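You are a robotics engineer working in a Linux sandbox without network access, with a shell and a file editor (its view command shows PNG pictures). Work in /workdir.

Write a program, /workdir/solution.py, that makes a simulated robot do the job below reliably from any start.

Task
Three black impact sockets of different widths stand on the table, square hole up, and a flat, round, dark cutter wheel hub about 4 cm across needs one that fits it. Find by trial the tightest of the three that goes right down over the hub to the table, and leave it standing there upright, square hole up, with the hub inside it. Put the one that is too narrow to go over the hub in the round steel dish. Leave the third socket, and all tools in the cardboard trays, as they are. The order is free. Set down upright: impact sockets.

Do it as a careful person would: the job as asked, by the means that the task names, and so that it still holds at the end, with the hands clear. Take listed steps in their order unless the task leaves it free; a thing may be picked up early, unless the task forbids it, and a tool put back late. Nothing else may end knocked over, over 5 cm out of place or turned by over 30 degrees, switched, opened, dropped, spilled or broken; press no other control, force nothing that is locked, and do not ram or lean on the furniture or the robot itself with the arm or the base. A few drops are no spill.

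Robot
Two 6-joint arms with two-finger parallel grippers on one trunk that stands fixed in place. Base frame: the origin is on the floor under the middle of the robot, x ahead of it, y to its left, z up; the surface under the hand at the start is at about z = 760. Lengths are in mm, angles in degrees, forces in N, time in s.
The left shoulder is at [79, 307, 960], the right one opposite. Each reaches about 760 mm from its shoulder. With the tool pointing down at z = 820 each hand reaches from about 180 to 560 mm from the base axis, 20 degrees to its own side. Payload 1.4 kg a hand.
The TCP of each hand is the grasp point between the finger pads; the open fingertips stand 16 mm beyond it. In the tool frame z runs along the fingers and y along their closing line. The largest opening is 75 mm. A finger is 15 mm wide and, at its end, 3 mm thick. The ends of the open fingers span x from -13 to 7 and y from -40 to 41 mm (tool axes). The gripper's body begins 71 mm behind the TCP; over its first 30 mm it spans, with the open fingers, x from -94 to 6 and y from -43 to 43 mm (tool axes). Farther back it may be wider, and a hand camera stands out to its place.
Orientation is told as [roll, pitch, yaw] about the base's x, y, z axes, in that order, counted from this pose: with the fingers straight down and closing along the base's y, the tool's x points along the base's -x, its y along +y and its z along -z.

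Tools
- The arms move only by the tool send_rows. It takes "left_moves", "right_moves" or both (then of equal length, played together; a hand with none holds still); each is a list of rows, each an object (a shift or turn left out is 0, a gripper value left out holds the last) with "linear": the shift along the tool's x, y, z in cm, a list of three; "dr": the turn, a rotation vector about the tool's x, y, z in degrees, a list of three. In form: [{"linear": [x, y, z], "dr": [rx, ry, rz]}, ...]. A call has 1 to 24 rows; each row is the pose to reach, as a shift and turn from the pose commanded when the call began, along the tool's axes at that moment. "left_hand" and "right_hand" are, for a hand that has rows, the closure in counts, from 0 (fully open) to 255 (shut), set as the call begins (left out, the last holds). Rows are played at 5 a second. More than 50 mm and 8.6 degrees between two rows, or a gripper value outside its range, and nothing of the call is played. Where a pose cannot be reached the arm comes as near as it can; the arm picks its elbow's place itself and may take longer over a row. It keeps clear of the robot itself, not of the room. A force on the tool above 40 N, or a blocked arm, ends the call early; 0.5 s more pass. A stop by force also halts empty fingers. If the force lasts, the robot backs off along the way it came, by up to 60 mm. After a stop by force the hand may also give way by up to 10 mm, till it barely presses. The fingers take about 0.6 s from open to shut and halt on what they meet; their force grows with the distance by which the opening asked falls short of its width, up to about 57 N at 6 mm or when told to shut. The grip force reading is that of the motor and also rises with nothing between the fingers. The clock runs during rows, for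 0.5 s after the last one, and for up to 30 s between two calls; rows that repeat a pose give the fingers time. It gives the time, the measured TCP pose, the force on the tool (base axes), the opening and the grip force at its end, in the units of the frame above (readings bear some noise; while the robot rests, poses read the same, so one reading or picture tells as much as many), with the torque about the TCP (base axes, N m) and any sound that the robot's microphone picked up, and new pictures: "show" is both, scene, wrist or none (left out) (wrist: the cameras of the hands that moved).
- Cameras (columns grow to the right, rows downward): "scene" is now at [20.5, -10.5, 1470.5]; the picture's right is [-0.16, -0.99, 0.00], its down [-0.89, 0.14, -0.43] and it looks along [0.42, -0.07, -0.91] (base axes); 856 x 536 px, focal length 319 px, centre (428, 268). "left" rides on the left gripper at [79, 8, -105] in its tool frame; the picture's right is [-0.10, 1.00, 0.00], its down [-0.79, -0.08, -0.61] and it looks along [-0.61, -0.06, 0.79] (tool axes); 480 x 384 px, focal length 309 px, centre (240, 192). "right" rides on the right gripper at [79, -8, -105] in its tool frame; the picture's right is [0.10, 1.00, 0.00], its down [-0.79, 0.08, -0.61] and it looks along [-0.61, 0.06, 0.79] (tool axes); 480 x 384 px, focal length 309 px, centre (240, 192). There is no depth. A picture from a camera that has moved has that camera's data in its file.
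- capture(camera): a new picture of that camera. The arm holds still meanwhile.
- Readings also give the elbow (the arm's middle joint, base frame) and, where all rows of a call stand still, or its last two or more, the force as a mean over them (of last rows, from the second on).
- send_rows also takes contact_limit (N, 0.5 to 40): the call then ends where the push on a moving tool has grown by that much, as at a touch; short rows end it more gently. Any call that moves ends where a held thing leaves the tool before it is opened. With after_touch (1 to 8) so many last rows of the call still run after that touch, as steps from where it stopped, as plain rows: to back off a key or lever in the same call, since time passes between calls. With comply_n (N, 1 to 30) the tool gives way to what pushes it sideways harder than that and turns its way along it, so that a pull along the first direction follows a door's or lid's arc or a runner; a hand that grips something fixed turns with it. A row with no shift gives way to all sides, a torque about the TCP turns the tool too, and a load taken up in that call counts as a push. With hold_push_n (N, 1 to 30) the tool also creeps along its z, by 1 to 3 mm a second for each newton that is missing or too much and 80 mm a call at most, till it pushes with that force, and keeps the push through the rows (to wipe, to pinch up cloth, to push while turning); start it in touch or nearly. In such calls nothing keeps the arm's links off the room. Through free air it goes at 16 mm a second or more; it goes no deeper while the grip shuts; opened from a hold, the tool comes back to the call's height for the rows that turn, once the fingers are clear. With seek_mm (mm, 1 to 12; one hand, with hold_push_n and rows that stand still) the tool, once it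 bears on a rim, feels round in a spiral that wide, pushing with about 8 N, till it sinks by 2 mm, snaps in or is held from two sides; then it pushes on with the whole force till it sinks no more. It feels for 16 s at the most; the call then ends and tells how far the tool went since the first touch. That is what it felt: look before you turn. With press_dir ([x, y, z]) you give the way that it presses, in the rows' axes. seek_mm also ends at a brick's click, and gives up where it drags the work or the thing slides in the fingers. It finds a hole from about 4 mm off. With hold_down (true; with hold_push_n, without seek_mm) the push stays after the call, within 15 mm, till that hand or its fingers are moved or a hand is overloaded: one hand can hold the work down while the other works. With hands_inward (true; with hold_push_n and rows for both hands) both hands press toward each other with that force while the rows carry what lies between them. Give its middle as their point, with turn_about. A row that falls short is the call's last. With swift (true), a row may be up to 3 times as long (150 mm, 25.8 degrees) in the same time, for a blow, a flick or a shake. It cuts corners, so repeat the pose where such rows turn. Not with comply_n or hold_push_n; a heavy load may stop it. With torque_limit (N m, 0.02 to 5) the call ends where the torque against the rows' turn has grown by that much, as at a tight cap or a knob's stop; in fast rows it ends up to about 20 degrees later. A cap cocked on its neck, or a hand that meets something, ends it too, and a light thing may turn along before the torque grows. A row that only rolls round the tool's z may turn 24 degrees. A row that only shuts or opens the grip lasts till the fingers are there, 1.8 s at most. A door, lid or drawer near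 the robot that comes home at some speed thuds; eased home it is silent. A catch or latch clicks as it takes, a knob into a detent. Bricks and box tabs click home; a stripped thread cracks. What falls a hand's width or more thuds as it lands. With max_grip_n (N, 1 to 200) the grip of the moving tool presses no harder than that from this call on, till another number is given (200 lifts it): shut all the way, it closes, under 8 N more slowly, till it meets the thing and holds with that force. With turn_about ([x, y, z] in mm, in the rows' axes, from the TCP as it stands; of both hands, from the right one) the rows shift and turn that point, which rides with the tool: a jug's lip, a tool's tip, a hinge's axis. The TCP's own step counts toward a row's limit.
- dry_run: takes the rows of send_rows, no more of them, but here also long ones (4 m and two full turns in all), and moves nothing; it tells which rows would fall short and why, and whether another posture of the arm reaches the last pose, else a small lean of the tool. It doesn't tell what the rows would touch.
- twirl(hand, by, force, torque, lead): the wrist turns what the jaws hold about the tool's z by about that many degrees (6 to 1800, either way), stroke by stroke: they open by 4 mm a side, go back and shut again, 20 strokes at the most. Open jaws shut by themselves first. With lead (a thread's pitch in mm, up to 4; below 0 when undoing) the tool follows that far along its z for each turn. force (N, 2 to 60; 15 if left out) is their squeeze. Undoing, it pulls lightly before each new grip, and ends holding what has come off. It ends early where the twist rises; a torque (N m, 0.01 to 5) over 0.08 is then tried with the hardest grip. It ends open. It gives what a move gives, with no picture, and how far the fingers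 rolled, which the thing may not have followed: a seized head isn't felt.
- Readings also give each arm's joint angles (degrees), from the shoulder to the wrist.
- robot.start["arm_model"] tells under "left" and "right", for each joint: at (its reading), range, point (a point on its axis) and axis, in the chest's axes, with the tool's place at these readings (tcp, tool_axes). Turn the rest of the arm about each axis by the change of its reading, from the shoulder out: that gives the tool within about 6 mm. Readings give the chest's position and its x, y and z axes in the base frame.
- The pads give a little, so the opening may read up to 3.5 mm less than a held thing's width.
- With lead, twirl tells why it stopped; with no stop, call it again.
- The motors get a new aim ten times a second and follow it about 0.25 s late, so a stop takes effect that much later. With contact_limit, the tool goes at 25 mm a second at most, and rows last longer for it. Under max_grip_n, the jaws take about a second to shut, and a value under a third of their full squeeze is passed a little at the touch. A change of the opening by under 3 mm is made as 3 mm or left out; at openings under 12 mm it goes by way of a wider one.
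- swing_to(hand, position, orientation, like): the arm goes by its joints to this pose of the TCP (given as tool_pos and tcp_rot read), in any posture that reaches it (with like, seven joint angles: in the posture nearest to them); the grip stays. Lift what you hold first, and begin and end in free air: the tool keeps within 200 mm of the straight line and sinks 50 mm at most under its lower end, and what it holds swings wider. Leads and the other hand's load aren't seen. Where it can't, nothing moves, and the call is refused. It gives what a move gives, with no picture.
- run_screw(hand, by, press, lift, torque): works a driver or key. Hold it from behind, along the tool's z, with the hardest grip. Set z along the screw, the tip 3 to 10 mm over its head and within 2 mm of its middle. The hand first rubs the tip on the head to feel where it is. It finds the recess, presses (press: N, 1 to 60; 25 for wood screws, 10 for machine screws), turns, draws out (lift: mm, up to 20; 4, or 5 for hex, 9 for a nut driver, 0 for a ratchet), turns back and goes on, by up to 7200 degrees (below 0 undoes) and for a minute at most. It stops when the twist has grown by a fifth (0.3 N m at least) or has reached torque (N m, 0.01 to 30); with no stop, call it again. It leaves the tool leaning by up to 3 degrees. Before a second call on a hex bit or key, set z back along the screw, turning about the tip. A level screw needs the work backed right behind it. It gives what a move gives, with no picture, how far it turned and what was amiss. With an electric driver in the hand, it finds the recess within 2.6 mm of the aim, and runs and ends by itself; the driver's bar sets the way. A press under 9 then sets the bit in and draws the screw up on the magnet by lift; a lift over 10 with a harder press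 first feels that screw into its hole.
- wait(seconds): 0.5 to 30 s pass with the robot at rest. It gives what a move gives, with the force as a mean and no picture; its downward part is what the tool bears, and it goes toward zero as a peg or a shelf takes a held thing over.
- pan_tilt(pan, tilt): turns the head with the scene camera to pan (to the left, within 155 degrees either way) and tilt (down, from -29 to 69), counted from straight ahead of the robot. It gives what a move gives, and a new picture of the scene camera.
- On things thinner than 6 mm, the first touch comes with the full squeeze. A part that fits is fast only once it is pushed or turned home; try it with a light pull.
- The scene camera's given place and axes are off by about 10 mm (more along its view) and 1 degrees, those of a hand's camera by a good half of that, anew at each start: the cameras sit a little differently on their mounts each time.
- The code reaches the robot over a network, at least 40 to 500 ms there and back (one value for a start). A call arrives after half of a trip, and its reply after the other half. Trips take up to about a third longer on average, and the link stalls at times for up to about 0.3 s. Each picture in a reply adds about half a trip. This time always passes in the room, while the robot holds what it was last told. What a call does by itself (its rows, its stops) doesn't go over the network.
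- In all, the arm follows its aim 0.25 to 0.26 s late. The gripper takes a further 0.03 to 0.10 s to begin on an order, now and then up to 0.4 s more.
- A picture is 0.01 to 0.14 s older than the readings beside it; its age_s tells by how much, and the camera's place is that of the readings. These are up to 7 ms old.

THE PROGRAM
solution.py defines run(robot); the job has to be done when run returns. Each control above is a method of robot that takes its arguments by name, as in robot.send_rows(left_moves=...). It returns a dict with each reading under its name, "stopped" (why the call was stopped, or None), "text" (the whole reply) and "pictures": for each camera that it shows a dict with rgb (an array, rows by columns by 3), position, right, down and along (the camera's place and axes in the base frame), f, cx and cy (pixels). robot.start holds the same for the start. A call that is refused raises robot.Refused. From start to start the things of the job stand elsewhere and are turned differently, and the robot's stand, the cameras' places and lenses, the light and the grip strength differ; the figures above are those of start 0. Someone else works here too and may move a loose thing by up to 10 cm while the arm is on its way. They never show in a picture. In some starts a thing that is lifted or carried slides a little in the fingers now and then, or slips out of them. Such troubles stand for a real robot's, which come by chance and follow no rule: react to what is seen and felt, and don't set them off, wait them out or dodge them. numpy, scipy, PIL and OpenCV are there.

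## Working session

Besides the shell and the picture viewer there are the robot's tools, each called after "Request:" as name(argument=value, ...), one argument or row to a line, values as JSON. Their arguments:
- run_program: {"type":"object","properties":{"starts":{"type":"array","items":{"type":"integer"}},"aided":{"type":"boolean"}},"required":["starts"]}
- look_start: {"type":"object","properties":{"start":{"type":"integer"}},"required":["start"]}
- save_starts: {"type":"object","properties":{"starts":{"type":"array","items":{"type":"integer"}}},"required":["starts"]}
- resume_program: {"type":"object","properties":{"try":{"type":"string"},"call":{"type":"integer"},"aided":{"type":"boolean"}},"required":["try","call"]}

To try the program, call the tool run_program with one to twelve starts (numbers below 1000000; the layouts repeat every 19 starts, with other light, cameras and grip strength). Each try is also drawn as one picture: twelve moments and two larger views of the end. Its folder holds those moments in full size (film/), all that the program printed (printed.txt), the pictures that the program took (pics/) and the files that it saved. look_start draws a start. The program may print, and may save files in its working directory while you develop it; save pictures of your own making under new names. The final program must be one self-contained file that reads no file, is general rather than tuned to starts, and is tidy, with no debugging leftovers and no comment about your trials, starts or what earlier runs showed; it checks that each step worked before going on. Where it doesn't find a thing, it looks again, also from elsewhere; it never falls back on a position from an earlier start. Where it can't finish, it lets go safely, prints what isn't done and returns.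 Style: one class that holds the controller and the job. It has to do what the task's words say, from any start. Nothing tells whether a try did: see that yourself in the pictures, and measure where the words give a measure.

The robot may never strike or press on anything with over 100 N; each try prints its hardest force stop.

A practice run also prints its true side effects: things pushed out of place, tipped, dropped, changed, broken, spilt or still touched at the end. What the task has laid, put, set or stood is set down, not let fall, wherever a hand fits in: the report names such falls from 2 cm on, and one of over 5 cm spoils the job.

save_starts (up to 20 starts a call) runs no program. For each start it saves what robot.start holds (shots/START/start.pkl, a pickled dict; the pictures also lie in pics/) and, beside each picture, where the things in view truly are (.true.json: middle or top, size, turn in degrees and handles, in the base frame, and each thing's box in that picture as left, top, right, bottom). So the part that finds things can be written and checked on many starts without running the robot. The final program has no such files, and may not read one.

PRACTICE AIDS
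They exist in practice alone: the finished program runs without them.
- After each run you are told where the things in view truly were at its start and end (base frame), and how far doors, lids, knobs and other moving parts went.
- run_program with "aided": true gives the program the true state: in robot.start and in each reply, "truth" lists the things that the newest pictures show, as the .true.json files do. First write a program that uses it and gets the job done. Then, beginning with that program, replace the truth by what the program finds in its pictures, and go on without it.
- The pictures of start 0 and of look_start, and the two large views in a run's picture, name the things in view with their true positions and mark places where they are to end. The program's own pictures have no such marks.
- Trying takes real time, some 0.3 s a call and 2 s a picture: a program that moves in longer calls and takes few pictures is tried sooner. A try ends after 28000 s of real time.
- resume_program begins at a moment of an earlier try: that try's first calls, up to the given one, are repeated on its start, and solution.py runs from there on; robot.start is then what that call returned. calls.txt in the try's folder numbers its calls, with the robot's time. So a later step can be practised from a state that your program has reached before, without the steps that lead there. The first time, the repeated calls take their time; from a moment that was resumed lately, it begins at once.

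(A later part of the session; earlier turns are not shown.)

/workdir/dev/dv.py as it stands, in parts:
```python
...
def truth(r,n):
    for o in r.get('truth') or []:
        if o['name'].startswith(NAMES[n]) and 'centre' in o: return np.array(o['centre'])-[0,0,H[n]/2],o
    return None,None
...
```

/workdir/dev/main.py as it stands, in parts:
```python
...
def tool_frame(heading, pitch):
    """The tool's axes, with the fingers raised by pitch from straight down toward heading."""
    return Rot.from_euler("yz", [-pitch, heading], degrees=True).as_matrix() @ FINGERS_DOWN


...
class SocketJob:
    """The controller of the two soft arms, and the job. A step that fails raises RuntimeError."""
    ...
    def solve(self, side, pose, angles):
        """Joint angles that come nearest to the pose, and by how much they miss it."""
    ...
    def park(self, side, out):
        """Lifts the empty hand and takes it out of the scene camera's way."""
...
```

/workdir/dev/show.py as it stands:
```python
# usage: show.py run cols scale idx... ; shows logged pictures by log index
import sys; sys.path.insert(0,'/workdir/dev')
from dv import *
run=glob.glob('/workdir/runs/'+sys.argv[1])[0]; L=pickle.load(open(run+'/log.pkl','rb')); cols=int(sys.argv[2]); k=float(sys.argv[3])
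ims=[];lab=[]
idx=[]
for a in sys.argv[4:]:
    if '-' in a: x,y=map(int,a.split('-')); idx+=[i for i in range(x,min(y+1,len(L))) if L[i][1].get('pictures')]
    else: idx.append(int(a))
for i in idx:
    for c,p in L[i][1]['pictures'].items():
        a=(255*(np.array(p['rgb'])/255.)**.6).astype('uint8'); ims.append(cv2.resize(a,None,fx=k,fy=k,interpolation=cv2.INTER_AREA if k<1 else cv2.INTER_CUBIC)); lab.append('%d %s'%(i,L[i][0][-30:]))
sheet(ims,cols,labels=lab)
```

```bash
cd /workdir; sed -n '33,48p' runs/010_start0/notes.txt | cut -c1-140; echo; head -12 runs/010_start8/notes.txt| cut -c1-170; echo; grep -n -A22 'plan' runs/010_start9/notes.txt | sed -n '24,55p' | cut -c1-170
```

```text
 48  44.9 unload (0.3,) mouth [457.4 -45.5 776.1] origin z 762.0
 54  49.5 trial False true [452.0 -49.0 799.0] 2 hub [450.0 -50.0 760.0]
 57  51.3   inhand [ 4.7 -0.0 -4.1] tilt [-0.0  0.3] true [450.0 -50.0 817.0] 2 mouth [454.9 -46.6 820.6]
 69  61.3   inhand [ 5.0  0.1 -5.0] tilt [0.1 0.1] true [ 458.0 -297.0  822.0] 1 mouth [ 462.1 -298.8  826.1]
 81  71.9 sunk [ 2.8 -0.0  1.5]
 84  74.5 unload () mouth [ 461.8 -299.5  775.7] origin z 762.0
 90  83.3 survey {'dish': [-27.0, 2.0, 0.0], 'wide': [-17.0, 3.0, 0.0], 'middle': [-22.0, 1.0, 0.0], 'narrow': [-27.0, 1.0, -0.0], 'hub': [-
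 90  83.3 plan left pitch 48 [-29, -44]
 92  89.3   locate middle d [29.4 -6.9  5.5] ax [-1.4  0.2] sup 0.99 n 119 true [490.0  70.0 760.0]
 94  91.6   locate middle d [-1.5  1.3  0.3] ax [-1.2  0.2] sup 0.99 n 119 true [490.0  70.0 760.0]
 96  93.5   locate middle d [-2.0 -1.0 -0.0] ax [ 0.1 -0.1] sup 0.95 n 114 true [490.0  70.0 760.0]
 98  95.1   locate middle d [-1.0 -1.7  0.6] ax [ 0.2 -0.0] sup 0.93 n 111 true [490.0  70.0 760.0]
100  96.5   locate middle d [ 0.3 -0.5  0.0] ax [-0.3  0.4] sup 0.90 n 108 true [490.0  70.0 760.0]
102  98.8   inhand [ 0.9 -0.0 -3.4] tilt [-0.8  0.8] true [490.0  70.0 760.0] 0 mouth [491.6  62.7 765.2]
106 102.5 picked eye [-11.1   4.9  10.8] bend [ 0.3  1.1 -0.3] bias [23.4 -8.5  4.9] w 56.0
111 106.0   inhand [ 0.8 -0.0 -3.3] tilt [ 0.3 -0.0] true [489.0  70.0 790.0] 2 mouth [492.2  62.8 798.8]

  3   5.7 survey {'dish': [-5.0, -20.0, 0.0], 'wide': [3.0, -12.0, 0.0], 'middle': [-1.0, -15.0, 0.0], 'narrow': [-3.0, -18.0, 0.0], 'hub': [-4.0, -16.0, 0.0]}
  3   5.7 plan right pitch 48 [12, 22, -2]
  5  11.8   locate narrow d [  1.8  13.4 -21.9] ax [2.3 4.5] sup 1.00 n 120 true [ 710.0 -150.0  760.0]
  7  14.1   locate narrow d [4.2 1.1 2.5] ax [2.6 5.1] sup 0.85 n 102 true [ 710.0 -150.0  760.0]
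  9  15.7   locate narrow d [ 0.6 -1.1  1.3] ax [2.7 0.6] sup 0.86 n 103 true [ 710.0 -150.0  760.0]
 11  17.1   locate narrow none true [ 710.0 -150.0  760.0]
 11  17.1 EXC /pick RuntimeError('the narrow socket has moved')
 14  23.2 survey {'dish': [-5.0, -20.0, 0.0], 'wide': [3.0, -13.0, 0.0], 'middle': [-2.0, -15.0, 0.0], 'narrow': [-3.0, -18.0, 0.0], 'hub': [-4.0, -16.0, 0.0]}
 14  23.2 plan right pitch 53 [12, 22, -2]
 16  29.1   locate narrow d [13.4 25.5 -3.6] ax [-2.6 -1.1] sup 1.00 n 120 true [ 710.0 -150.0  760.0]
 18  31.2   locate narrow d [ 1.3 -3.2 -5.2] ax [-2.2 -0.4] sup 0.97 n 117 true [ 710.0 -150.0  760.0]
 20  32.9   locate narrow d [ 0.6 -2.6 -0.8] ax [1.2 0.4] sup 0.88 n 105 true [ 710.0 -150.0  760.0]

--
31: 88  96.8 plan left pitch 48 [-3, -19]
32- 90 102.1   locate middle d [-16.9  -9.8   0.7] ax [-0.6 -0.6] sup 1.00 n 120 true [490.0 270.0 760.0]
33- 92 104.3   locate middle none true [442.0 304.0 760.0]
34- 92 104.3 EXC /pick RuntimeError('the middle socket has moved')
35- 95 110.4 survey {'dish': [25.0, 4.0, 0.0], 'wide': [28.0, 15.0, 0.0], 'middle': [24.0, 10.0, 0.0], 'narrow': [22.0, 5.0, -0.0], 'hub': [25.0, 9.0, 0.0]}
36: 95 110.4 plan left pitch 48 [2, -19]
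37- 97 115.9   locate middle d [-15.0  -8.8   2.6] ax [-0.8 -0.9] sup 1.00 n 120 true [442.0 304.0 760.0]
38- 99 118.2   locate middle d [-3.7 -1.2  0.6] ax [ 0.2 -0.4] sup 0.95 n 114 true [442.0 304.0 760.0]
39-101 120.2   locate middle d [-1.3 -0.2  0.6] ax [ 0.2 -0.0] sup 0.96 n 115 true [442.0 304.0 760.0]
40-103 122.2   locate middle d [-0.7  0.6  0.2] ax [-0.1 -0.1] sup 0.92 n 110 true [442.0 304.0 760.0]
41-105 123.8   locate middle d [-0.2  0.4 -0.1] ax [-0.2  0.1] sup 0.85 n 102 true [442.0 304.0 760.0]
42-107 125.4   locate middle d [0.2 0.1 0.1] ax [-0.5 -0.2] sup 0.87 n 104 true [442.0 304.0 760.0]
43-109 127.0   locate middle d [-0.3  0.2  0.7] ax [-0.5 -0.1] sup 0.87 n 104 true [442.0 304.0 760.0]
44-111 128.5   locate middle d [-0.2  0.0 -0.2] ax [-0.5 -0.1] sup 0.88 n 106 true [442.0 304.0 760.0]
45-113 130.1   locate middle d [ 0.2  0.1 -0.2] ax [-0.2 -0.2] sup 0.89 n 107 true [442.0 304.0 760.0]
46-113 130.1 EXC /pick RuntimeError('the hand does not settle round the middle socket')
47-116 136.6 survey {'dish': [25.0, 4.0, 0.0], 'wide': [28.0, 15.0, 0.0], 'middle': [24.0, 10.0, 0.0], 'narrow': [22.0, 5.0, -0.0], 'hub': [25.0, 9.0, 0.0]}
48:116 136.6 plan left pitch 48 [2, -19]
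49-118 141.7   locate middle d [-16.6  -9.7   2.2] ax [-0.6 -0.3] sup 0.98 n 118 true [442.0 304.0 760.0]
50-120 143.9   locate middle d [-1.9 -0.6  1.7] ax [-0.3 -0.0] sup 0.90 n 108 true [442.0 304.0 760.0]
51-122 145.9   locate middle d [-1.6 -0.4  0.9] ax [ 0.4 -0.0] sup 0.96 n 115 true [442.0 304.0 760.0]
52-124 147.9   locate middle d [-0.7 -0.3  0.4] ax [ 0.0 -0.1] sup 0.97 n 116 true [442.0 304.0 760.0]
53-126 149.5   locate middle d [ 0.2 -0.0 -0.6] ax [-0.4 -0.1] sup 0.88 n 106 true [442.0 304.0 760.0]
54-128 151.1   locate middle d [-0.4  1.4  0.5] ax [-0.4  0.1] sup 0.88 n 105 true [442.0 304.0 760.0]
55-130 152.7   locate middle d [ 0.4  0.5 -0.2] ax [-0.6 -0.1] sup 0.87 n 104 true [442.0 304.0 760.0]
56-132 154.3   locate middle d [-0.5 -0.3 -0.2] ax [-0.3 -0.1] sup 0.89 n 107 true [442.0 304.0 760.0]
57-134 155.9   locate middle d [0.2 0.0 0.1] ax [-0.4 -0.1] sup 0.92 n 110 true [442.0 304.0 760.0]
58-134 155.9 EXC /pick RuntimeError('the hand does not settle round the middle socket')
59-137 162.3 survey {'dish': [25.0, 4.0, 0.0], 'wide': [28.0, 15.0, 0.0], 'middle': [24.0, 10.0, 0.0], 'narrow': [22.0, 5.0, -0.0], 'hub': [25.0, 9.0, 0.0]}
60:137 162.3 plan left pitch 48 [2, -19]
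61-139 167.4   locate middle d [-16.4  -9.8   2.4] ax [-0.8 -0.3] sup 0.98 n 118 true [442.0 304.0 760.0]
```

```bash
cd /workdir && grep -v -e locate -e inhand runs/010_start6/notes.txt | cut -c1-150
```

```text
  3   6.7 survey {'dish': [1.0, -4.0, 0.0], 'wide': [3.0, -8.0, 0.0], 'middle': [0.0, -8.0, 0.0], 'narrow': [1.0, -5.0, 0.0], 'hub': [0.0, -7.0, 0.0]}
  3   6.7 plan left pitch 48 [-25, -18, -39]
  9  18.8 EXC /pick RuntimeError('the narrow socket has moved')
 12  26.5 survey {'dish': [1.0, -4.0, 0.0], 'wide': [3.0, -8.0, 0.0], 'middle': [0.0, -8.0, 0.0], 'narrow': [2.0, -6.0, 0.0], 'hub': [0.0, -7.0, 0.0]}
 12  26.5 plan left pitch 42 [-25, -18, -39]
 27  50.3 picked eye [-0.4 -6.8  5.5] bend [ 2.5 -0.2 -2.9] bias [4.0 4.8 0.6] w 44.1
 30  54.4 EXC /try_on_hub/carry/lift/move/swing RuntimeError('the socket left the fingers')
 30  54.4 EXC /try_on_hub/carry/lift/move RuntimeError('the socket left the fingers')
 30  54.4 EXC /try_on_hub/carry/lift RuntimeError('the socket left the fingers')
 30  54.4 EXC /try_on_hub/carry RuntimeError('the socket left the fingers')
 30  54.4 EXC /try_on_hub RuntimeError('the socket left the fingers')
 34  63.3 survey {'dish': [0.0, -4.0, 0.0], 'wide': [3.0, -8.0, 0.0], 'middle': [0.0, -8.0, 0.0], 'narrow': [1.0, -6.0, 0.0], 'hub': [0.0, -7.0, 0.0]}
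 34  63.3 plan left pitch 48 [-25, -18, -39]
 49  86.5 picked eye [-0.1 -6.8  5.1] bend [ 2.8 -0.0 -3.2] bias [4.6 4.7 1.0] w 44.4
 51  89.4 EXC /try_on_hub/carry/lift/move/swing RuntimeError('the socket left the fingers')
 51  89.4 EXC /try_on_hub/carry/lift/move RuntimeError('the socket left the fingers')
 51  89.4 EXC /try_on_hub/carry/lift RuntimeError('the socket left the fingers')
 51  89.4 EXC /try_on_hub/carry RuntimeError('the socket left the fingers')
 51  89.4 EXC /try_on_hub RuntimeError('the socket left the fingers')
 55  98.5 survey {'dish': [0.0, -4.0, 0.0], 'wide': [3.0, -8.0, 0.0], 'middle': [0.0, -8.0, 0.0], 'narrow': [1.0, -6.0, 0.0], 'hub': [0.0, -7.0, 0.0]}
 55  98.5 plan left pitch 48 [-25, -18, -39]
 70 121.8 picked eye [-0.1 -6.8  5.1] bend [ 2.8 -0.3 -3.1] bias [4.2 4.2 0.8] w 44.4
 73 125.2 EXC /try_on_hub/carry/lift/move/swing RuntimeError('the socket left the fingers')
 73 125.2 EXC /try_on_hub/carry/lift/move RuntimeError('the socket left the fingers')
 73 125.2 EXC /try_on_hub/carry/lift RuntimeError('the socket left the fingers')
 73 125.2 EXC /try_on_hub/carry RuntimeError('the socket left the fingers')
 73 125.2 EXC /try_on_hub RuntimeError('the socket left the fingers')
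 77 134.5 survey {'dish': [0.0, -4.0, 0.0], 'wide': [3.0, -8.0, 0.0], 'middle': [0.0, -8.0, 0.0], 'narrow': [1.0, -6.0, 0.0], 'hub': [0.0, -7.0, 0.0]}
 77 134.5 plan left pitch 48 [-24, -18, -39]
 92 158.1 picked eye [-0.1 -6.8  5.1] bend [ 2.8 -0.1 -3.2] bias [5.0 4.8 0.9] w 44.4
 99 164.7   hub none, true [  1.0 -65.0  18.0]
103 169.0   hub rel [ 1.1 -4.1 20.9] true [ 1.0 -4.0 21.0] sup 1.00 n 58 sd 0.34 ax [-0.2 -0.0]
105 170.9   hub rel [-0.3 -0.8 16.0] true [ 0.0 -1.0 16.0] sup 1.00 n 58 sd 0.39 ax [-0.8 -0.0]
107 172.8   hub rel [ 0.9 -0.3 15.8] true [ 0.0  0.0 16.0] sup 1.00 n 57 sd 0.36 ax [-1.0  0.0]
109 174.7   hub rel [ 1.5 -0.3 11.5] true [ 1.0  0.0 11.0] sup 1.00 n 74 sd 0.32 ax [-0.1 -0.2]
111 176.6   hub rel [-2.1  1.2  3.8] true [-2.0  1.0  3.0] sup 1.00 n 57 sd 0.48 ax [ 0.4 -0.7]
113 178.4   hub rel [-1.5  0.9  2.0] true [-1.0  1.0  2.0] sup 1.00 n 57 sd 0.47 ax [-0.1 -0.2]
116 182.6 sunk [ 5.6 -2.5 13.9]
118 184.9 unload (0.3,) mouth [562.3 147.6 774.4] origin z 760.9
124 191.5 trial False true [556.0 150.0 796.0] 4 hub [544.0 153.0 760.0]
151 222.4 sunk [ 4.5 -3.3  5.5]
154 225.9 unload () mouth [ 568.6 -102.7  777.9] origin z 760.9
160 238.0 survey {'dish': [2.0, -4.0, 0.0], 'wide': [3.0, -8.0, 0.0], 'middle': [0.0, -8.0, 0.0], 'narrow': [25.0, -8.0, -0.0], 'hub': [0.0, -7.0, 0.0
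160 238.0 plan left pitch 48 [-4, -18]
176 261.7 picked eye [-0.1 -6.8  5.1] bend [ 3.2  0.5 -3.6] bias [ 4.1 10.1 -0.2] w 56.0
185 270.6   hub rel [29.8 56.7 14.8] true [23.0 60.0 15.0] sup 0.95 n 80 sd 0.32 ax [ 0.1 -0.4]
189 274.9   hub rel [ 0.6  4.3 24.3] true [-2.0  4.0 25.0] sup 0.96 n 47 sd 0.41 ax [-0.1  0.4]
191 276.7   hub rel [ 0.0  2.7 24.3] true [-2.0  3.0 25.0] sup 0.98 n 48 sd 0.43 ax [-0.1  0.4]
193 278.6   hub rel [-2.4  1.4 17.2] true [-4.0  1.0 17.0] sup 1.00 n 58 sd 0.41 ax [0.4 0.2]
195 280.4   hub rel [-0.8 -0.9 11.1] true [-1.0 -1.0 10.0] sup 0.98 n 61 sd 0.59 ax [ 1.2 -0.6]
197 282.4   hub rel [ 0.3 -1.5  7.6] true [ 0.0 -2.0  6.0] sup 0.98 n 56 sd 0.70 ax [ 1.0 -0.6]
199 284.2   hub rel [ 2.0 -2.1  6.1] true [ 2.0 -2.0  5.0] sup 0.95 n 54 sd 0.64 ax [ 1.3 -0.8]
201 286.1   hub rel [ 0.1 -1.3  5.0] true [ 0.0 -1.0  3.0] sup 0.93 n 51 sd 0.65 ax [ 1.2 -0.9]
203 288.0   hub none, true [ 0.0 -1.0  1.0]
206 292.2 sunk [ 4.3 -1.3 14.6]
209 295.8 unload (0.3,) mouth [554.2 150.0 774.0] origin z 759.8
218 304.6   hub rel [11.1 -4.9 23.5] true [11.0 -5.0 24.0] sup 0.98 n 60 sd 0.41 ax [0.3 0.7]
220 306.5   hub rel [-1.5  0.6 19.9] true [-3.0  0.0 20.0] sup 1.00 n 50 sd 0.40 ax [0.1 0.2]
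222 308.4   hub rel [ 2.5 -1.2 20.2] true [ 1.0 -1.0 20.0] sup 1.00 n 48 sd 0.40 ax [0.3 0.1]
224 310.3   hub rel [ 0.9  0.2 17.2] true [-1.0  0.0 17.0] sup 0.98 n 48 sd 0.42 ax [0.6 0.0]
226 312.1   hub rel [-2.9  1.0  8.2] true [-4.0  0.0  7.0] sup 0.91 n 52 sd 0.67 ax [ 1.4 -0.9]
228 314.0   hub rel [-2.9  2.4  4.8] true [-3.0  1.0  4.0] sup 0.90 n 46 sd 1.21 ax [ 1.2 -0.8]
230 315.9   hub rel [ 3.2 -0.3  5.1] true [ 3.0 -1.0  4.0] sup 0.95 n 54 sd 0.80 ax [ 1.4 -0.3]
232 317.8   hub rel [ 3.7 -0.4  4.8] true [ 3.0 -1.0  4.0] sup 1.00 n 57 sd 0.79 ax [ 1.4 -0.4]
234 319.7   hub none, true [-1.0  0.0  1.0]
237 324.0 sunk [ 6.0 -2.8 14.6]
240 327.4 unload (0.3,) mouth [547.0 151.0 774.6] origin z 759.8
249 336.4   hub rel [ 7.2 -2.8 25.0] true [ 7.0 -2.0 25.0] sup 1.00 n 58 sd 0.40 ax [0.1 0.5]
251 338.3   hub rel [-0.3  0.7 15.1] true [-1.0  1.0 15.0] sup 1.00 n 56 sd 0.41 ax [0.2 0.1]
253 340.2   hub rel [ 5.2 -1.6 17.1] true [ 3.0 -1.0 17.0] sup 1.00 n 46 sd 0.39 ax [-0.1  0.4]
255 342.1   hub rel [ 3.5 -0.9 15.9] true [ 2.0  0.0 16.0] sup 0.98 n 46 sd 0.41 ax [ 0.1 -0.1]
257 344.0   hub rel [ 0.2  0.1 10.1] true [-1.0  0.0  9.0] sup 1.00 n 64 sd 0.52 ax [ 1.0 -0.3]
259 345.9   hub rel [-2.7  1.1  2.4] true [-3.0  0.0  1.0] sup 0.85 n 41 sd 1.95 ax [ 0.2 -0.2]
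264 352.4 sunk [ 2.2 -1.1  1.3]
267 355.9 unload (0.3,) mouth [538.3 152.8 760.6] origin z 759.8
268 355.9 trial True true [533.0 155.0 760.0] 0 hub [533.0 155.0 760.0]
270 358.9 unload () mouth [537.8 152.4 759.8] origin z 759.8
```

```bash
cd /workdir && cat > dev/calls.py <<'E'
import sys; sys.path.insert(0,'/workdir/dev')
from dv import *
np.set_printoptions(precision=1,floatmode='fixed')
run=glob.glob('/workdir/runs/'+sys.argv[1])[0]; L=pickle.load(open(run+'/log.pkl','rb')); side=sys.argv[2]; name=sys.argv[3]
for a in sys.argv[4:]:
  x,y=map(int,a.split('-'))
  for i in range(x,min(y+1,len(L))):
    t,r=L[i]; p,o=truth(r,name)
    if side+'_tool_pos' in r: print(i,t.split('/')[-2:],r['call'][:5],'t%.1f'%r['t'],np.array(r[side+'_tool_pos']),'w',r[side+'_gripper_width'],'g',r[side+'_grasp_force'],np.array(r[side+'_contact_force']),r['stopped'] or '',r.get('sound') or '')
    elif p is not None: print(i,'   true',p,o.get('tilt'))
E
python3 dev/calls.py 010_start6 left narrow 22-31 46-52 68-74 90-97; python3 dev/show.py 010_start8 4 0.75 7 9 11 22; cp /tmp/m.png /tmp/a.png;  python3 dev/show.py 010_start9 4 0.75 105 113; cp /tmp/m.png /tmp/b.png; grep -m1 -B3 EXC runs/010_start0/notes.txt | cut -c1-150
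```

```text
22    true [556.0  76.0 760.0] 0
23 ['', 'pick'] send_ t46.1 [566.3  72.6 801.9] w 44.1 g 50.5 [-1.7  1.0  1.3]  
24    true [556.0  76.0 760.0] 1
25 ['move', 'swing'] swing t48.0 [566.6  72.0 802.6] w 44.1 g 50.8 [-3.7  0.3 -0.3]  
26 ['move', 'swing'] swing t49.1 [567.1  72.0 803.3] w 44.1 g 50.9 [-3.5  1.6 -4.6]  
27 ['move', 'swing'] swing t50.3 [567.3  71.6 803.8] w 44.1 g 51.2 [-2.4  0.5 -7.0]  
28 ['move', 'swing'] swing t51.5 [563.5  74.1 807.3] w 44.1 g 50.5 [ 4.0 -1.9 -8.8]  
29 ['move', 'swing'] swing t52.6 [564.1  73.9 817.7] w 44.1 g 51.4 [ 0.1  0.4 -7.9]  
30 ['move', 'swing'] swing t54.4 [584.3  65.6 867.1] w 0.0 g 36.2 [ 0.6 -0.6  0.5] stopped (left hand): the held thing left the tool; the commanded pose is now the measured one 
31 ['park', 'move'] send_ t55.7 [558.7  76.2 895.0] w 0.0 g 36.1 [ 8.2 -3.0 -1.4]  
46    true [556.0  78.0 760.0] 0
47 ['move', 'swing'] swing t84.2 [565.1  73.7 801.6] w 44.4 g 50.9 [-6.4  2.1  0.0]  
48 ['move', 'swing'] swing t85.3 [565.5  73.5 802.5] w 44.4 g 51.1 [-2.1  2.6 -3.3]  
49 ['move', 'swing'] swing t86.5 [566.5  74.4 803.6] w 44.4 g 50.7 [ 1.5 -0.8 -6.2]  
50 ['move', 'swing'] swing t87.6 [561.6  76.1 804.5] w 44.4 g 50.6 [ 0.9 -0.5 -9.2]  
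51 ['move', 'swing'] swing t89.4 [583.1  66.0 850.3] w 0.0 g 38.8 [-0.3  1.3  0.3] stopped (left hand): the held thing left the tool; the commanded pose is now the measured one 
52 ['park', 'move'] send_ t90.9 [557.0  77.8 898.4] w 0.0 g 39.2 [ 6.3 -2.6 -1.2]  
68 ['move', 'swing'] swing t119.5 [560.8  77.2 802.2] w 44.4 g 50.1 [ 1.7 -0.6 -1.2]  
69 ['move', 'swing'] swing t120.6 [561.0  77.1 803.1] w 44.4 g 50.9 [-2.3  1.4 -4.2]  
70 ['move', 'swing'] swing t121.8 [561.7  77.8 803.3] w 44.4 g 50.4 [-5.2  1.7 -4.7]  
71 ['move', 'swing'] swing t123.0 [556.5  80.5 804.7] w 44.4 g 50.3 [-1.4  0.7 -7.3]  
72 ['move', 'swing'] swing t124.2 [560.2  79.0 819.2] w 44.8 g 0.1 [-1.5 -0.1 -5.0]  
73 ['move', 'swing'] swing t125.2 [578.1  70.7 850.3] w 0.0 g 39.6 [ 0.3 -0.5 -0.1] stopped (left hand): the held thing left the tool; the commanded pose is now the measured one 
74 ['park', 'move'] send_ t126.8 [552.4  83.4 897.1] w 0.0 g 39.7 [ 6.6 -4.5 -0.2]  
90 ['move', 'swing'] swing t155.7 [558.0  80.0 803.0] w 44.4 g 50.5 [ 1.0 -1.1 -3.0]  
91 ['move', 'swing'] swing t156.9 [558.7  80.2 803.5] w 44.4 g 50.9 [-2.0  0.9 -5.4]  
92 ['move', 'swing'] swing t158.1 [559.0  79.7 804.2] w 44.4 g 50.9 [ 0.3  0.0 -7.0]  
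93 ['move', 'swing'] swing t159.2 [553.2  83.1 805.7] w 44.4 g 51.2 [-1.1  0.4 -8.4]  
94 ['move', 'swing'] swing t160.4 [556.3  81.6 819.3] w 44.4 g 51.3 [-2.1  1.4 -8.5]  
95 ['move', 'swing'] swing t161.6 [556.7  81.6 827.8] w 44.4 g 51.7 [-1.2 -0.6 -7.8]  
96 ['move', 'swing'] swing t162.8 [560.0  79.6 835.1] w 44.4 g 50.4 [ 0.2 -0.2 -7.4]  
97    true [550.0  83.0 791.0] 3
123 114.1   hub none, true [ 2.0 -2.0 25.0]
125 115.2   inhand [ 0.8 -0.1 -3.1] tilt [-0.5  0.3] true [452.0 -52.0 793.0] 1 mouth [453.0 -61.5 801.5]
125 115.2   hub none, true [ 2.0 -2.0 19.0]
125 115.2 EXC /try_on_hub/centre_on_hub RuntimeError('the hub is not under the socket')
```

View /tmp/a.png

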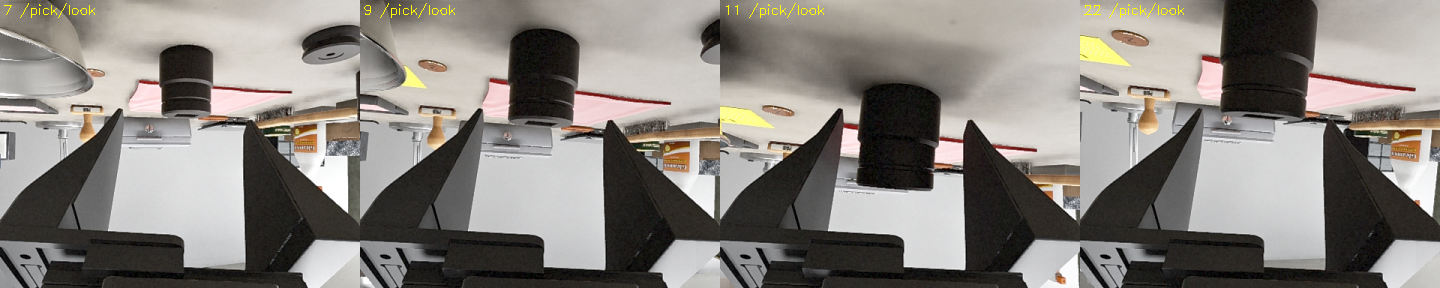

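```bash
cd /workdir && cat > /tmp/t.py <<'E'
import sys; sys.path.insert(0,'/workdir/dev')
from dv import *
np.set_printoptions(precision=1,floatmode='fixed')
for run,side,rng in(('010_start8','right',range(3,23)),('010_start9','left',range(96,114))):
  L=pickle.load(open('runs/'+run+'/log.pkl','rb'))
  for i in rng:
    t,r=L[i]
    if 'arm' in r and side+'_moves' in r['kw']: print(i,np.array(r[side+'_tool_pos']),'goal',r['arm']['goal'],'meas-goal',r['meas']-r['arm']['goal'],'raw q3',r[side+'_joint angles'][3], len(r['kw'][side+'_moves']))
print(L[0][1]['arm_model']['left']['range'])
E
python3 /tmp/t.py; python3 dev/show.py 010_start0 4 0.75 119-125
```

```text
4 [ 581.6 -193.6  879.9] goal [11.6 36.5 86.1 17.4 90.0  0.0] meas-goal [-0.1 -0.6  0.4  0.8 -0.1  0.4] raw q3 86.4 11
6 [ 634.3 -171.3  825.7] goal [13.0 48.7 82.5  0.8 91.1  1.0] meas-goal [-0.2 -0.5  0.5  0.4 -0.2 -0.3] raw q3 82.8 6
8 [ 683.5 -152.2  815.7] goal [14.8 63.6 55.2 16.9 95.4 -0.9] meas-goal [-0.1 -0.2 -0.3 -0.7 -0.4  0.7] raw q3 55.0 4
10 [ 677.8 -155.5  746.3] goal [14.4 83.7 22.0 37.9 95.1 -1.0] meas-goal [ 0.2  0.1  2.6 -0.9  0.4 -0.0] raw q3 24.5 3
12 [ 654.7 -162.1  881.3] goal [14.6 65.3 27.4 50.9 95.2 -0.9] meas-goal [-0.1  2.0 -0.7  0.9 -0.1 -0.2] raw q3 26.3 6
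13 [ 329.4 -443.1 1031.8] goal [-26.4  13.3  75.4  85.0  93.4   0.4] meas-goal [ 0.3  0.4  1.4 -0.4  0.2  0.4] raw q3 76.7 12
15 [ 580.6 -193.6  880.4] goal [12.9 41.3 75.3 29.8 93.9 -2.0] meas-goal [-0.1 -0.9  0.8  0.7 -0.3  0.2] raw q3 76.0 10
17 [ 646.2 -158.5  846.0] goal [15.3 50.9 72.9  9.7 95.9 -0.6] meas-goal [-0.2 -0.7  0.5  0.4 -0.4 -0.2] raw q3 73.5 6
19 [ 679.3 -151.7  813.0] goal [14.8 60.4 63.7  7.2 95.7 -1.1] meas-goal [ 0.3 -0.2  0.2 -0.0  0.3  0.2] raw q3 63.7 4
21 [ 712.3 -149.8  797.4] goal [14.4 72.8 42.2 17.5 95.4 -1.4] meas-goal [ 0.1  0.3 -0.8 -0.0  0.3  0.3] raw q3 41.2 3
96 [343.3 313.7 858.2] goal [ -3.7 -18.7 151.7   5.3  87.1   0.3] meas-goal [-3.1  3.2  4.8 -9.7 -4.0 -0.5] raw q3 156.4 9
98 [378.3 305.4 832.6] goal [ -1.4  -6.4 157.2 -20.5  88.7   1.9] meas-goal [ -2.5   5.5   3.7 -11.4  -3.8   0.1] raw q3 160.8 4
100 [419.5 297.7 833.7] goal [ -0.9   6.3 152.1 -28.0  89.3   1.9] meas-goal [ 0.5  1.0  1.4 -7.0 -0.3  0.7] raw q3 153.5 3
102 [449.7 299.4 820.6] goal [ -1.0  15.2 146.7 -31.3  89.3   1.9] meas-goal [ 0.5  0.7  0.6 -6.1  0.1  0.5] raw q3 147.2 3
104 [463.6 302.8 814.5] goal [ -1.1  18.8 144.3 -32.5  89.2   1.8] meas-goal [ 0.2  0.6 -0.2 -5.1  0.1  0.3] raw q3 144.2 1
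106 [463.6 304.3 813.5] goal [ -1.2  18.8 144.4 -32.6  89.1   1.7] meas-goal [ 0.2  0.9 -0.2 -5.5  0.2 -0.2] raw q3 144.2 1
108 [464.1 304.6 813.8] goal [ -1.2  18.8 144.3 -32.5  89.1   1.7] meas-goal [ 0.1  0.9 -0.2 -5.6  0.3 -0.1] raw q3 144.1 1
110 [463.4 304.7 813.2] goal [ -1.3  18.6 144.4 -32.4  89.1   1.7] meas-goal [ 0.1  1.2 -0.1 -5.8  0.3 -0.1] raw q3 144.2 1
112 [461.6 307.3 811.7] goal [ -1.3  18.6 144.4 -32.4  89.1   1.7] meas-goal [-0.5  1.2  0.0 -5.7 -0.5 -0.1] raw q3 144.5 1
[[-148.0, 173.0], [-88.0, 118.0], [0.0, 0.0], [2.0, 175.0], [-88.0, 88.0], [2.0, 178.0], [-118.0, 118.0]]
```

View /tmp/m.png

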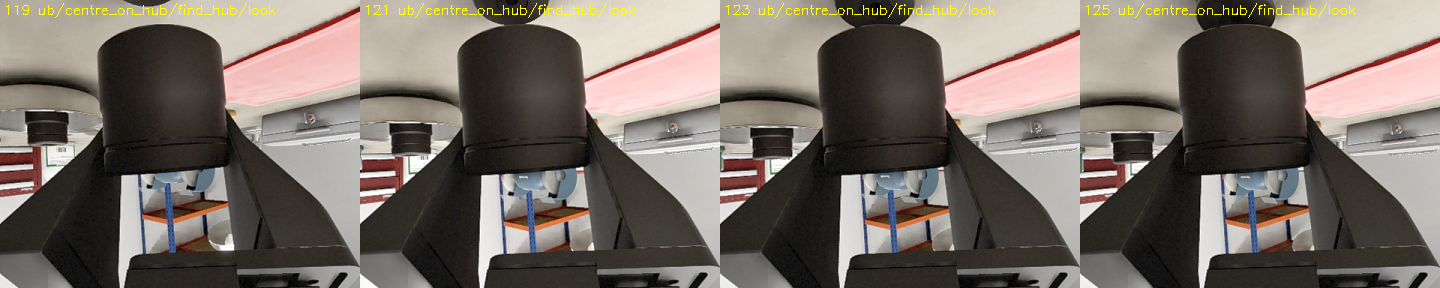

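```bash
cd /workdir && ls runs/010_start9; sed -n '104,108p' runs/010_start9/calls.txt | cut -c1-400; python3 dev/calls.py 010_start9 left middle 96-106; cat > /tmp/t.py <<'E'
import sys; sys.path.insert(0,'/workdir/dev')
from dv import *
np.set_printoptions(precision=2,floatmode='fixed',formatter={'float':lambda x:'%5.2f'%x})
L=pickle.load(open('runs/'+sys.argv[1]+'/log.pkl','rb'))
K=np.array([80.0, 80, 80, 12, 12, 12]); W=float(sys.argv[4]); p=None
for i in range(int(sys.argv[2]),int(sys.argv[3])):
    t,r=L[i]
    if 'aim' in r:
        e=r['meas']-r['aim']-np.degrees(r['lever']*W/K)
        if p is not None: print(i,t.split('/')[-3][:6].ljust(6),'daim',(r['aim']-p['aim'])[:5],'dq',(r['meas']-p['meas'])[:5],'e',e[:5])
        p=r
E
python3 /tmp/t.py 010_start6 178 240 8.4
```

```text
calls.txt
film
film.png
log.pkl
notes.txt
pics
printed.txt
solution.py
104 123.8 s send_rows
105 124.1 s capture
106 125.4 s send_rows
107 125.6 s capture
108 127.0 s send_rows
96 ['pick', 'move'] send_ t115.9 [343.3 313.7 858.2] w 74.9 g 0.1 [3.3 2.1 1.4]  
97    true [442.0 304.0 760.0] 0
98 ['pick', 'move'] send_ t118.2 [378.3 305.4 832.6] w 74.9 g 0.0 [-1.7  1.7  2.6]  
99    true [442.0 304.0 760.0] 0
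100 ['pick', 'move'] send_ t120.2 [419.5 297.7 833.7] w 74.9 g 0.1 [-4.4  0.3  3.1]  
101    true [442.0 304.0 760.0] 0
102 ['pick', 'move'] send_ t122.2 [449.7 299.4 820.6] w 74.9 g 0.2 [-3.4  0.0  1.4]  
103    true [442.0 304.0 760.0] 0
104 ['pick', 'move'] send_ t123.8 [463.6 302.8 814.5] w 74.9 g 0.1 [-3.1 -1.1  1.6]  
105    true [442.0 304.0 760.0] 0
106 ['pick', 'move'] send_ t125.4 [463.6 304.3 813.5] w 74.9 g 0.0 [-2.0 -1.1  2.9]  
179 lift   daim [-0.04 -1.08 -1.09  2.39 -0.03] dq [ 0.17 -0.98 -0.91  2.18  0.44] e [ 0.14  0.76  0.72 -1.00  0.24]
180 lift   daim [-0.22 -0.52 -0.75  0.53 -0.23] dq [-0.25 -0.37 -1.35  1.53 -0.42] e [ 0.11  0.88  0.09 -0.02  0.01]
182 carry  daim [ 2.32 -0.85  2.59 -1.54 -0.01] dq [ 2.12 -1.14  1.70 -1.27  0.17] e [-0.09  0.61 -0.80  0.15  0.21]
183 carry  daim [ 2.31 -1.05  1.94 -0.84 -0.07] dq [ 2.40 -0.88  1.89 -0.34 -0.01] e [-0.00  0.83 -0.82  0.74  0.28]
184 carry  daim [ 2.37 -0.89  1.63 -0.70 -0.03] dq [ 2.18 -1.02  1.51 -0.68 -0.23] e [-0.19  0.74 -0.93  0.73  0.06]
186 try_on daim [ 2.18 -0.93  0.25  1.74 -0.03] dq [ 2.34 -0.95  0.43  0.63  0.11] e [-0.03  0.74 -0.75 -0.37  0.21]
187 try_on daim [ 2.21 -0.78 -0.02  1.85 -0.03] dq [ 2.13 -0.79  0.18  1.73 -0.17] e [-0.12  0.76 -0.54 -0.33  0.06]
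188 try_on daim [ 2.24 -0.62 -0.28  1.95 -0.04] dq [ 2.34 -0.76 -0.07  1.42  0.16] e [-0.02  0.64 -0.33 -0.77  0.28]
190 centre daim [ 0.48  1.44 -0.35 -0.58  0.14] dq [ 0.39  0.11 -0.01  0.01  0.14] e [-0.10 -0.68  0.01 -0.17  0.30]
192 centre daim [ 0.29  1.40 -0.12 -0.94  0.14] dq [ 0.23  1.04 -0.09 -0.25 -0.04] e [-0.17 -1.04  0.07  0.62  0.12]
194 centre daim [ 0.07  1.29  0.19 -1.83  0.14] dq [ 0.09  1.29 -0.01 -1.65 -0.05] e [-0.15 -1.06 -0.11  0.76 -0.08]
196 centre daim [-0.06  0.75  0.10 -0.82  0.18] dq [-0.03  0.65  0.05 -0.89 -0.04] e [-0.12 -1.17 -0.15  0.65 -0.30]
198 centre daim [-0.09  0.42  0.09 -0.30  0.13] dq [-0.03  0.31  0.03 -0.65  0.13] e [-0.06 -1.29 -0.21  0.26 -0.30]
200 centre daim [-0.12 -0.00  0.06  0.50  0.01] dq [-0.02  0.03  0.04  0.33  0.08] e [ 0.05 -1.25 -0.22  0.16 -0.22]
202 centre daim [-0.25  0.24  0.17 -0.35 -0.37] dq [-0.18  0.35 -0.07 -0.07 -0.11] e [ 0.11 -1.13 -0.45  0.46  0.03]
204 sink   daim [ 0.05  0.74  0.52 -1.36  0.06] dq [ 0.04  0.42  0.13 -1.29 -0.07] e [ 0.10 -1.46 -0.85  0.43 -0.10]
205 sink   daim [ 0.02  0.50  0.43 -0.31  0.10] dq [-0.03  0.01  0.40 -1.00  0.09] e [ 0.06 -1.94 -0.88 -0.34 -0.11]
206 sink   daim [ 0.04  0.49  0.03  0.68  0.01] dq [ 0.02  0.08 -0.06  0.06 -0.03] e [ 0.03 -2.35 -0.96 -0.95 -0.15]
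207 unload daim [-0.03  0.27  0.36  0.57 -0.13] dq [-0.03 -0.01  0.03 -0.02 -0.05] e [ 0.03 -2.63 -1.29 -1.54 -0.07]
208 unload daim [ 0.00  0.70  0.48  1.34 -0.08] dq [ 0.03  0.03  0.13 -0.27 -0.06] e [ 0.06 -3.30 -1.64 -3.16 -0.05]
209 unload daim [ 0.00  0.70  0.48  1.34 -0.08] dq [ 0.01  0.06  0.14 -0.19 -0.02] e [ 0.07 -3.93 -1.98 -4.70  0.01]
211 try_on daim [ 0.00 -0.70 -0.48 -1.34  0.08] dq [-0.02  0.03 -0.13  0.09  0.09] e [ 0.05 -3.21 -1.63 -3.26  0.02]
212 try_on daim [ 0.00 -0.70 -0.48 -1.34  0.08] dq [ 0.01 -0.05 -0.02 -0.14  0.02] e [ 0.06 -2.56 -1.18 -2.08 -0.03]
213 try_on daim [ 0.00 -0.70 -0.48 -1.34  0.08] dq [-0.02 -0.07 -0.00 -0.03 -0.02] e [ 0.05 -1.93 -0.70 -0.78 -0.13]
214 lift   daim [ 0.02 -1.21 -1.76  3.96  0.06] dq [ 0.12 -0.04 -0.85  2.29  0.26] e [ 0.14 -0.75  0.21 -2.25  0.09]
215 lift   daim [ 0.01 -1.08 -1.76  3.44  0.03] dq [-0.07 -0.02 -1.22  4.53 -0.00] e [ 0.05  0.36  0.80 -0.69  0.08]
216 lift   daim [-0.01 -2.21 -1.38  0.42 -0.17] dq [-0.08 -1.95 -1.91  1.28 -0.23] e [-0.02  0.55  0.16 -0.19 -0.01]
217 try_on daim [ 0.00 -0.87  1.86 -0.94 -0.02] dq [ 0.03 -0.79  0.68 -0.19 -0.07] e [ 0.01  0.64 -1.03  0.51 -0.06]
219 centre daim [-0.13 -2.30  4.91 -3.41 -0.04] dq [ 0.05 -2.17  4.73 -2.75  0.10] e [ 0.20  0.86 -1.17  1.15  0.08]
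221 centre daim [-0.02  1.14  1.11 -2.95 -0.10] dq [-0.15  0.02  1.26 -2.91 -0.18] e [ 0.07 -0.27 -1.04  0.95 -0.02]
223 centre daim [-0.03  1.08  0.10 -0.26  0.04] dq [-0.00  0.10  0.73 -0.84  0.27] e [ 0.10 -1.24 -0.39  0.38  0.23]
225 centre daim [-0.03  1.17 -0.32 -0.12 -0.24] dq [-0.08  1.30 -0.08 -0.09 -0.45] e [ 0.05 -1.10 -0.10  0.56 -0.02]
227 centre daim [ 0.11  0.71 -0.76  0.03  0.28] dq [ 0.17  0.73 -0.41  0.06  0.47] e [ 0.10 -1.09  0.26  0.64  0.21]
229 centre daim [ 0.05  0.41  0.41 -1.90 -0.20] dq [-0.14  0.49 -0.09 -1.70 -0.27] e [-0.09 -1.05 -0.26  0.66  0.11]
231 centre daim [ 0.11 -0.10  0.19  0.59  0.11] dq [ 0.13 -0.07  0.24 -0.38  0.11] e [-0.07 -1.01 -0.21 -0.33  0.12]
233 centre daim [ 0.04 -0.12  0.07  0.86 -0.07] dq [ 0.10  0.03 -0.10  1.18  0.10] e [-0.02 -0.83 -0.36  0.14  0.31]
235 sink   daim [-0.05  0.84  0.51 -1.64 -0.15] dq [-0.02  0.38 -0.01 -0.77 -0.04] e [ 0.02 -1.30 -0.88  0.95  0.42]
236 sink   daim [-0.03  0.65  0.55 -1.11 -0.12] dq [-0.15  0.34  0.27 -1.71 -0.17] e [-0.10 -1.63 -1.17  0.20  0.35]
237 sink   daim [ 0.11  0.35  0.29  0.55  0.05] dq [ 0.16  0.04  0.33 -0.86 -0.08] e [-0.05 -1.95 -1.13 -1.28  0.21]
238 unload daim [ 0.05  0.34  0.48 -0.26 -0.23] dq [-0.08  0.03  0.18 -0.39 -0.20] e [-0.18 -2.27 -1.44 -1.45  0.22]
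239 unload daim [ 0.00  0.69  0.48  1.39 -0.08] dq [ 0.06 -0.01  0.17 -0.26  0.14] e [-0.12 -2.97 -1.74 -3.10  0.44]
```

```bash
cd /workdir && cat > dev/e7.py <<'E'

def run(robot):
    np.set_printoptions(suppress=True, precision=1, linewidth=200)
    j = SocketJob(robot); side = 'left'; j.park(side, 440); out = []
    def dry(pose):
        position, frame = j.arms[side]['command']
        row = {"linear": (frame.T @ (pose[0] - position) / 10).tolist(), "dr": Rot.from_matrix(frame.T @ pose[1]).as_rotvec(degrees=True).tolist()}
        return robot.dry_run(left_moves=[row])
    for pitch in (20, 35, 48, 58):
        for d in (260, 300, 340, 380, 420, 460, 620, 660, 690, 720):
            pose = (np.array([60 + d, 300, 800.]), tool_frame(0, pitch))
            r = dry(pose); q, m = j.solve(side, pose, j.arms[side]['at'])
            out.append('%d %d %s %.0f %s' % (pitch, d, q[1:4], m, r['text'][:330]))
    out.append(str({k: v for k, v in r.items() if k not in ('truth', 'text')}))
    open('out.txt', 'w').write('\n'.join(out))
E
cat dev/main.py dev/e7.py > solution.py
```

```text
(no output)
```

Request:
run_program(
  starts=[2],
  aided=true,
)

```text
start 2: the program ran to its end; ended at 4 s after 41 calls; force stops 0; side effects: none; picture: runs/011_start2/film.png
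truly, at the start (base frame, mm): large impact socket middle [690.0, 170.0, 788.0], turned -90.0 degrees; cutter wheel hub middle [650.0, 50.0, 767.0], turned -90.0 degrees; loose impact socket middle [710.0, -50.0, 788.0], turned -90.0 degrees; dish top [660.0, -200.0, 774.0], turned -90.0 degrees; giant impact socket middle [650.0, 320.0, 802.0], turned -90.0 degrees; steel parts dish middle [660.0, -200.0, 781.0], turned -90.0 degrees
truly, at the end (base frame, mm): large impact socket middle [690.0, 170.0, 788.0], turned -90.0 degrees; cutter wheel hub middle [650.0, 50.0, 767.0], turned -90.0 degrees; loose impact socket middle [710.0, -50.0, 788.0], turned -90.0 degrees; dish top [660.0, -200.0, 774.0], turned -90.0 degrees; giant impact socket middle [650.0, 320.0, 802.0], turned -90.0 degrees; steel parts dish middle [660.0, -200.0, 781.0], turned -90.0 degrees
```

```bash
cd /workdir && cut -c1-260 runs/011_start2/out.txt
```

```text
20 260 [  5.3 144.6  10. ] 0 every row is in reach
20 300 [ 12.9 135.3  11.8] 0 every row is in reach
20 340 [ 20.  125.3  14.7] 0 every row is in reach
20 380 [ 27.  114.6  18.5] 0 every row is in reach
20 420 [ 34.1 102.8  23.1] 0 every row is in reach
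20 460 [41.7 89.6 28.7] 0 every row is in reach
20 620 [95.7 22.  85. ] 338 left hand would fall short: row 1 (row 1: the arm can't take that pose from this posture; short by 82.0 mm and 5.0 degrees; no clear posture reaches the last pose from here; it does with the tool turned by [0.0, -30.0, 0.0] degrees 
20 660 [106.9  22.   85. ] 394 left hand would fall short: row 1 (row 1: the arm can't take that pose from this posture; short by 145.0 mm and 9.0 degrees; no clear posture reaches the last pose from here)
20 690 [110.8  22.   85. ] 454 left hand would fall short: row 1 (row 1: the arm can't take that pose from this posture; short by 191.0 mm and 11.0 degrees; no clear posture reaches the last pose from here)
20 720 [110.5  22.   85. ] 541 left hand would fall short: row 1 (row 1: the arm can't take that pose from this posture; short by 232.0 mm and 13.0 degrees; no clear posture reaches the last pose from here)
35 260 [ -2.9 159.7 -11.8] 0 every row is in reach
35 300 [  5.5 151.  -11.5] 0 every row is in reach
35 340 [ 12.8 141.7  -9.5] 0 every row is in reach
35 380 [ 19.6 131.9  -6.5] 0 every row is in reach
35 420 [ 26.2 121.5  -2.7] 0 every row is in reach
35 460 [ 32.8 110.3   1.9] 0 every row is in reach
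35 620 [69.8 40.7 34.6] 0 every row is in reach
35 660 [91.  22.  63.3] 81 left hand would fall short: row 1 (row 1: the arm is stretched; short by 45.0 mm and 4.0 degrees; no clear posture reaches the last pose from here; it does with the tool turned by [0.0, -30.0, 0.0] degrees about the base axes)
35 690 [98.5 22.  85. ] 422 left hand would fall short: row 1 (row 1: the arm is stretched; short by 100.0 mm and 7.0 degrees; no clear posture reaches the last pose from here; it does with the tool turned by [0.0, -30.0, 0.0] degrees about the base axes)
35 720 [103.1  22.   85. ] 488 left hand would fall short: row 1 (row 1: the arm can't take that pose from this posture; short by 149.0 mm and 10.0 degrees; no clear posture reaches the last pose from here)
48 260 [ -2.6 172.  -37.7] 3 left hand would fall short: row 1 (row 1: the arm would meet the robot's body; short by 45.0 mm and 8.0 degrees; no clear posture reaches the last pose from here; it does with the tool turned by [-7.0, 11.0, -8.0] degrees about the
48 300 [  5.6 163.5 -37.1] 0 every row is in reach
48 340 [ 12.3 154.4 -34.7] 0 every row is in reach
48 380 [ 18.3 145.  -31.2] 0 every row is in reach
48 420 [ 24.1 135.1 -27.2] 0 every row is in reach
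48 460 [ 29.9 124.7 -22.6] 0 every row is in reach
48 620 [57.6 71.5  2.9] 0 every row is in reach
48 660 [68.9 49.  14.1] 0 every row is in reach
48 690 [85.9 22.  32.3] 89 left hand would fall short: row 1 (row 1: the arm is stretched; short by 8.0 mm and 1.0 degrees; no clear posture reaches the last pose from here; it does with the tool turned by [14.0, -21.0, 16.0] degrees about the base axes)
48 720 [88.8 22.  40.8] 67 left hand would fall short: row 1 (row 1: the arm is stretched; short by 62.0 mm and 5.0 degrees; no clear posture reaches the last pose from here; it does with the tool turned by [0.0, -30.0, 0.0] degrees about the base axes)
58 260 [  8.2 172.  -67.5] 82 left hand would fall short: row 1 (row 1: the arm would meet the robot's body; short by 62.0 mm and 13.0 degrees; no clear posture reaches the last pose from here; it does with the tool turned by [-16.0, 0.0, -25.0] degrees about 
58 300 [ 15.1 171.7 -64.7] 0 every row is in reach
58 340 [ 18.4 162.5 -58.9] 0 every row is in reach
58 380 [ 22.4 153.1 -53.5] 0 every row is in reach
58 420 [ 26.7 143.5 -48.2] 0 every row is in reach
58 460 [ 31.4 133.4 -42.8] 0 every row is in reach
58 620 [ 54.7  85.  -17.7] 0 every row is in reach
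58 660 [63. 68. -9.] 0 every row is in reach
58 690 [71.4 50.8 -0.2] 0 every row is in reach
58 720 [84.1 23.9 14. ] 100 left hand would fall short: row 1 (row 1: the arm is stretched; short by 4.0 mm and 0.0 degrees; no clear posture reaches the last pose from here; it does with the tool turned by [0.0, -30.0, 0.0] degrees about the base axes)
{'stopped': None, 'left hand would fall short': 'row 1 (row 1: the arm is stretched; short by 4.0 mm and 0.0 degrees; no clear posture reaches the last pose from here; it does with the tool turned by [0.0, -30.0, 0.0] degrees about the base axes)', 'pictures':
```

```bash
cd /workdir && cat > dev/fr.py <<'E'
import sys; sys.path.insert(0,'/workdir/dev')
from dv import *
np.set_printoptions(formatter={'float':lambda x:'%5.2f'%x})
K=np.array([80.0, 80, 80, 12, 12, 12])
for run in sorted(glob.glob('runs/'+sys.argv[1])):
  L=pickle.load(open(run+'/log.pkl','rb')); D={}; p=None
  for t,r in L:
    if 'aim' in r:
        w=r[r['side']+'_gripper_width']; W=0 if w>70 or w<30 else 5.5 if w<51 else 8.4
        if p is not None and p['side']==r['side'] and (W==0 or any(k in t for k in('carry/move','centre'))):
            D.setdefault((r['side'],W),[]).append((r['meas']-p['meas'],r['meas']-r['aim']-np.degrees(r['lever']*W/K)))
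        p=r
  for k,v in D.items():
    v=np.array(v); f=lambda s:np.array([np.median(v[s*v[:,0,j]>.4,1,j]) if (s*v[:,0,j]>.4).any() else np.nan for j in range(6)])
    a,b=f(1),f(-1); print(run[-7:],k[0][0],k[1],len(v),'half',(b-a)/2,'centre',(a+b)/2)
E
python3 dev/fr.py '010*'
```

```text
_start0 r 5.5 20 half [ 0.11  0.79   nan  0.13   nan   nan] centre [-0.04 -0.18   nan  0.03   nan   nan]
_start0 l 8.4 50 half [ 0.06  0.96  0.47  0.30 -0.17   nan] centre [ 0.02 -0.23 -0.32  0.08  0.21   nan]
start11 r 5.5 18 half [ 0.03  0.79   nan   nan   nan   nan] centre [ 0.03 -0.10   nan   nan   nan   nan]
start11 l 8.4 10 half [  nan   nan  0.61  0.49   nan   nan] centre [  nan   nan -0.23 -0.33   nan   nan]
_start2 r 5.5 21 half [ 0.17  1.11   nan  0.20 -0.09  0.14] centre [-0.04 -0.11   nan  0.42 -0.14 -0.07]
_start2 l 8.4 15 half [  nan  1.32  0.93   nan   nan   nan] centre [  nan -0.38 -0.19   nan   nan   nan]
_start6 l 5.5 16 half [ 0.15   nan  0.49  0.39   nan   nan] centre [-0.00   nan -0.25  0.14   nan   nan]
_start6 l 8.4 23 half [  nan  0.91  0.54  0.26 -0.11   nan] centre [  nan -0.18 -0.29  0.40  0.10   nan]
_start9 l 5.5 18 half [ 0.18  0.85  0.66  0.56  0.16   nan] centre [ 0.04 -0.10 -0.19 -0.18  0.20   nan]
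```

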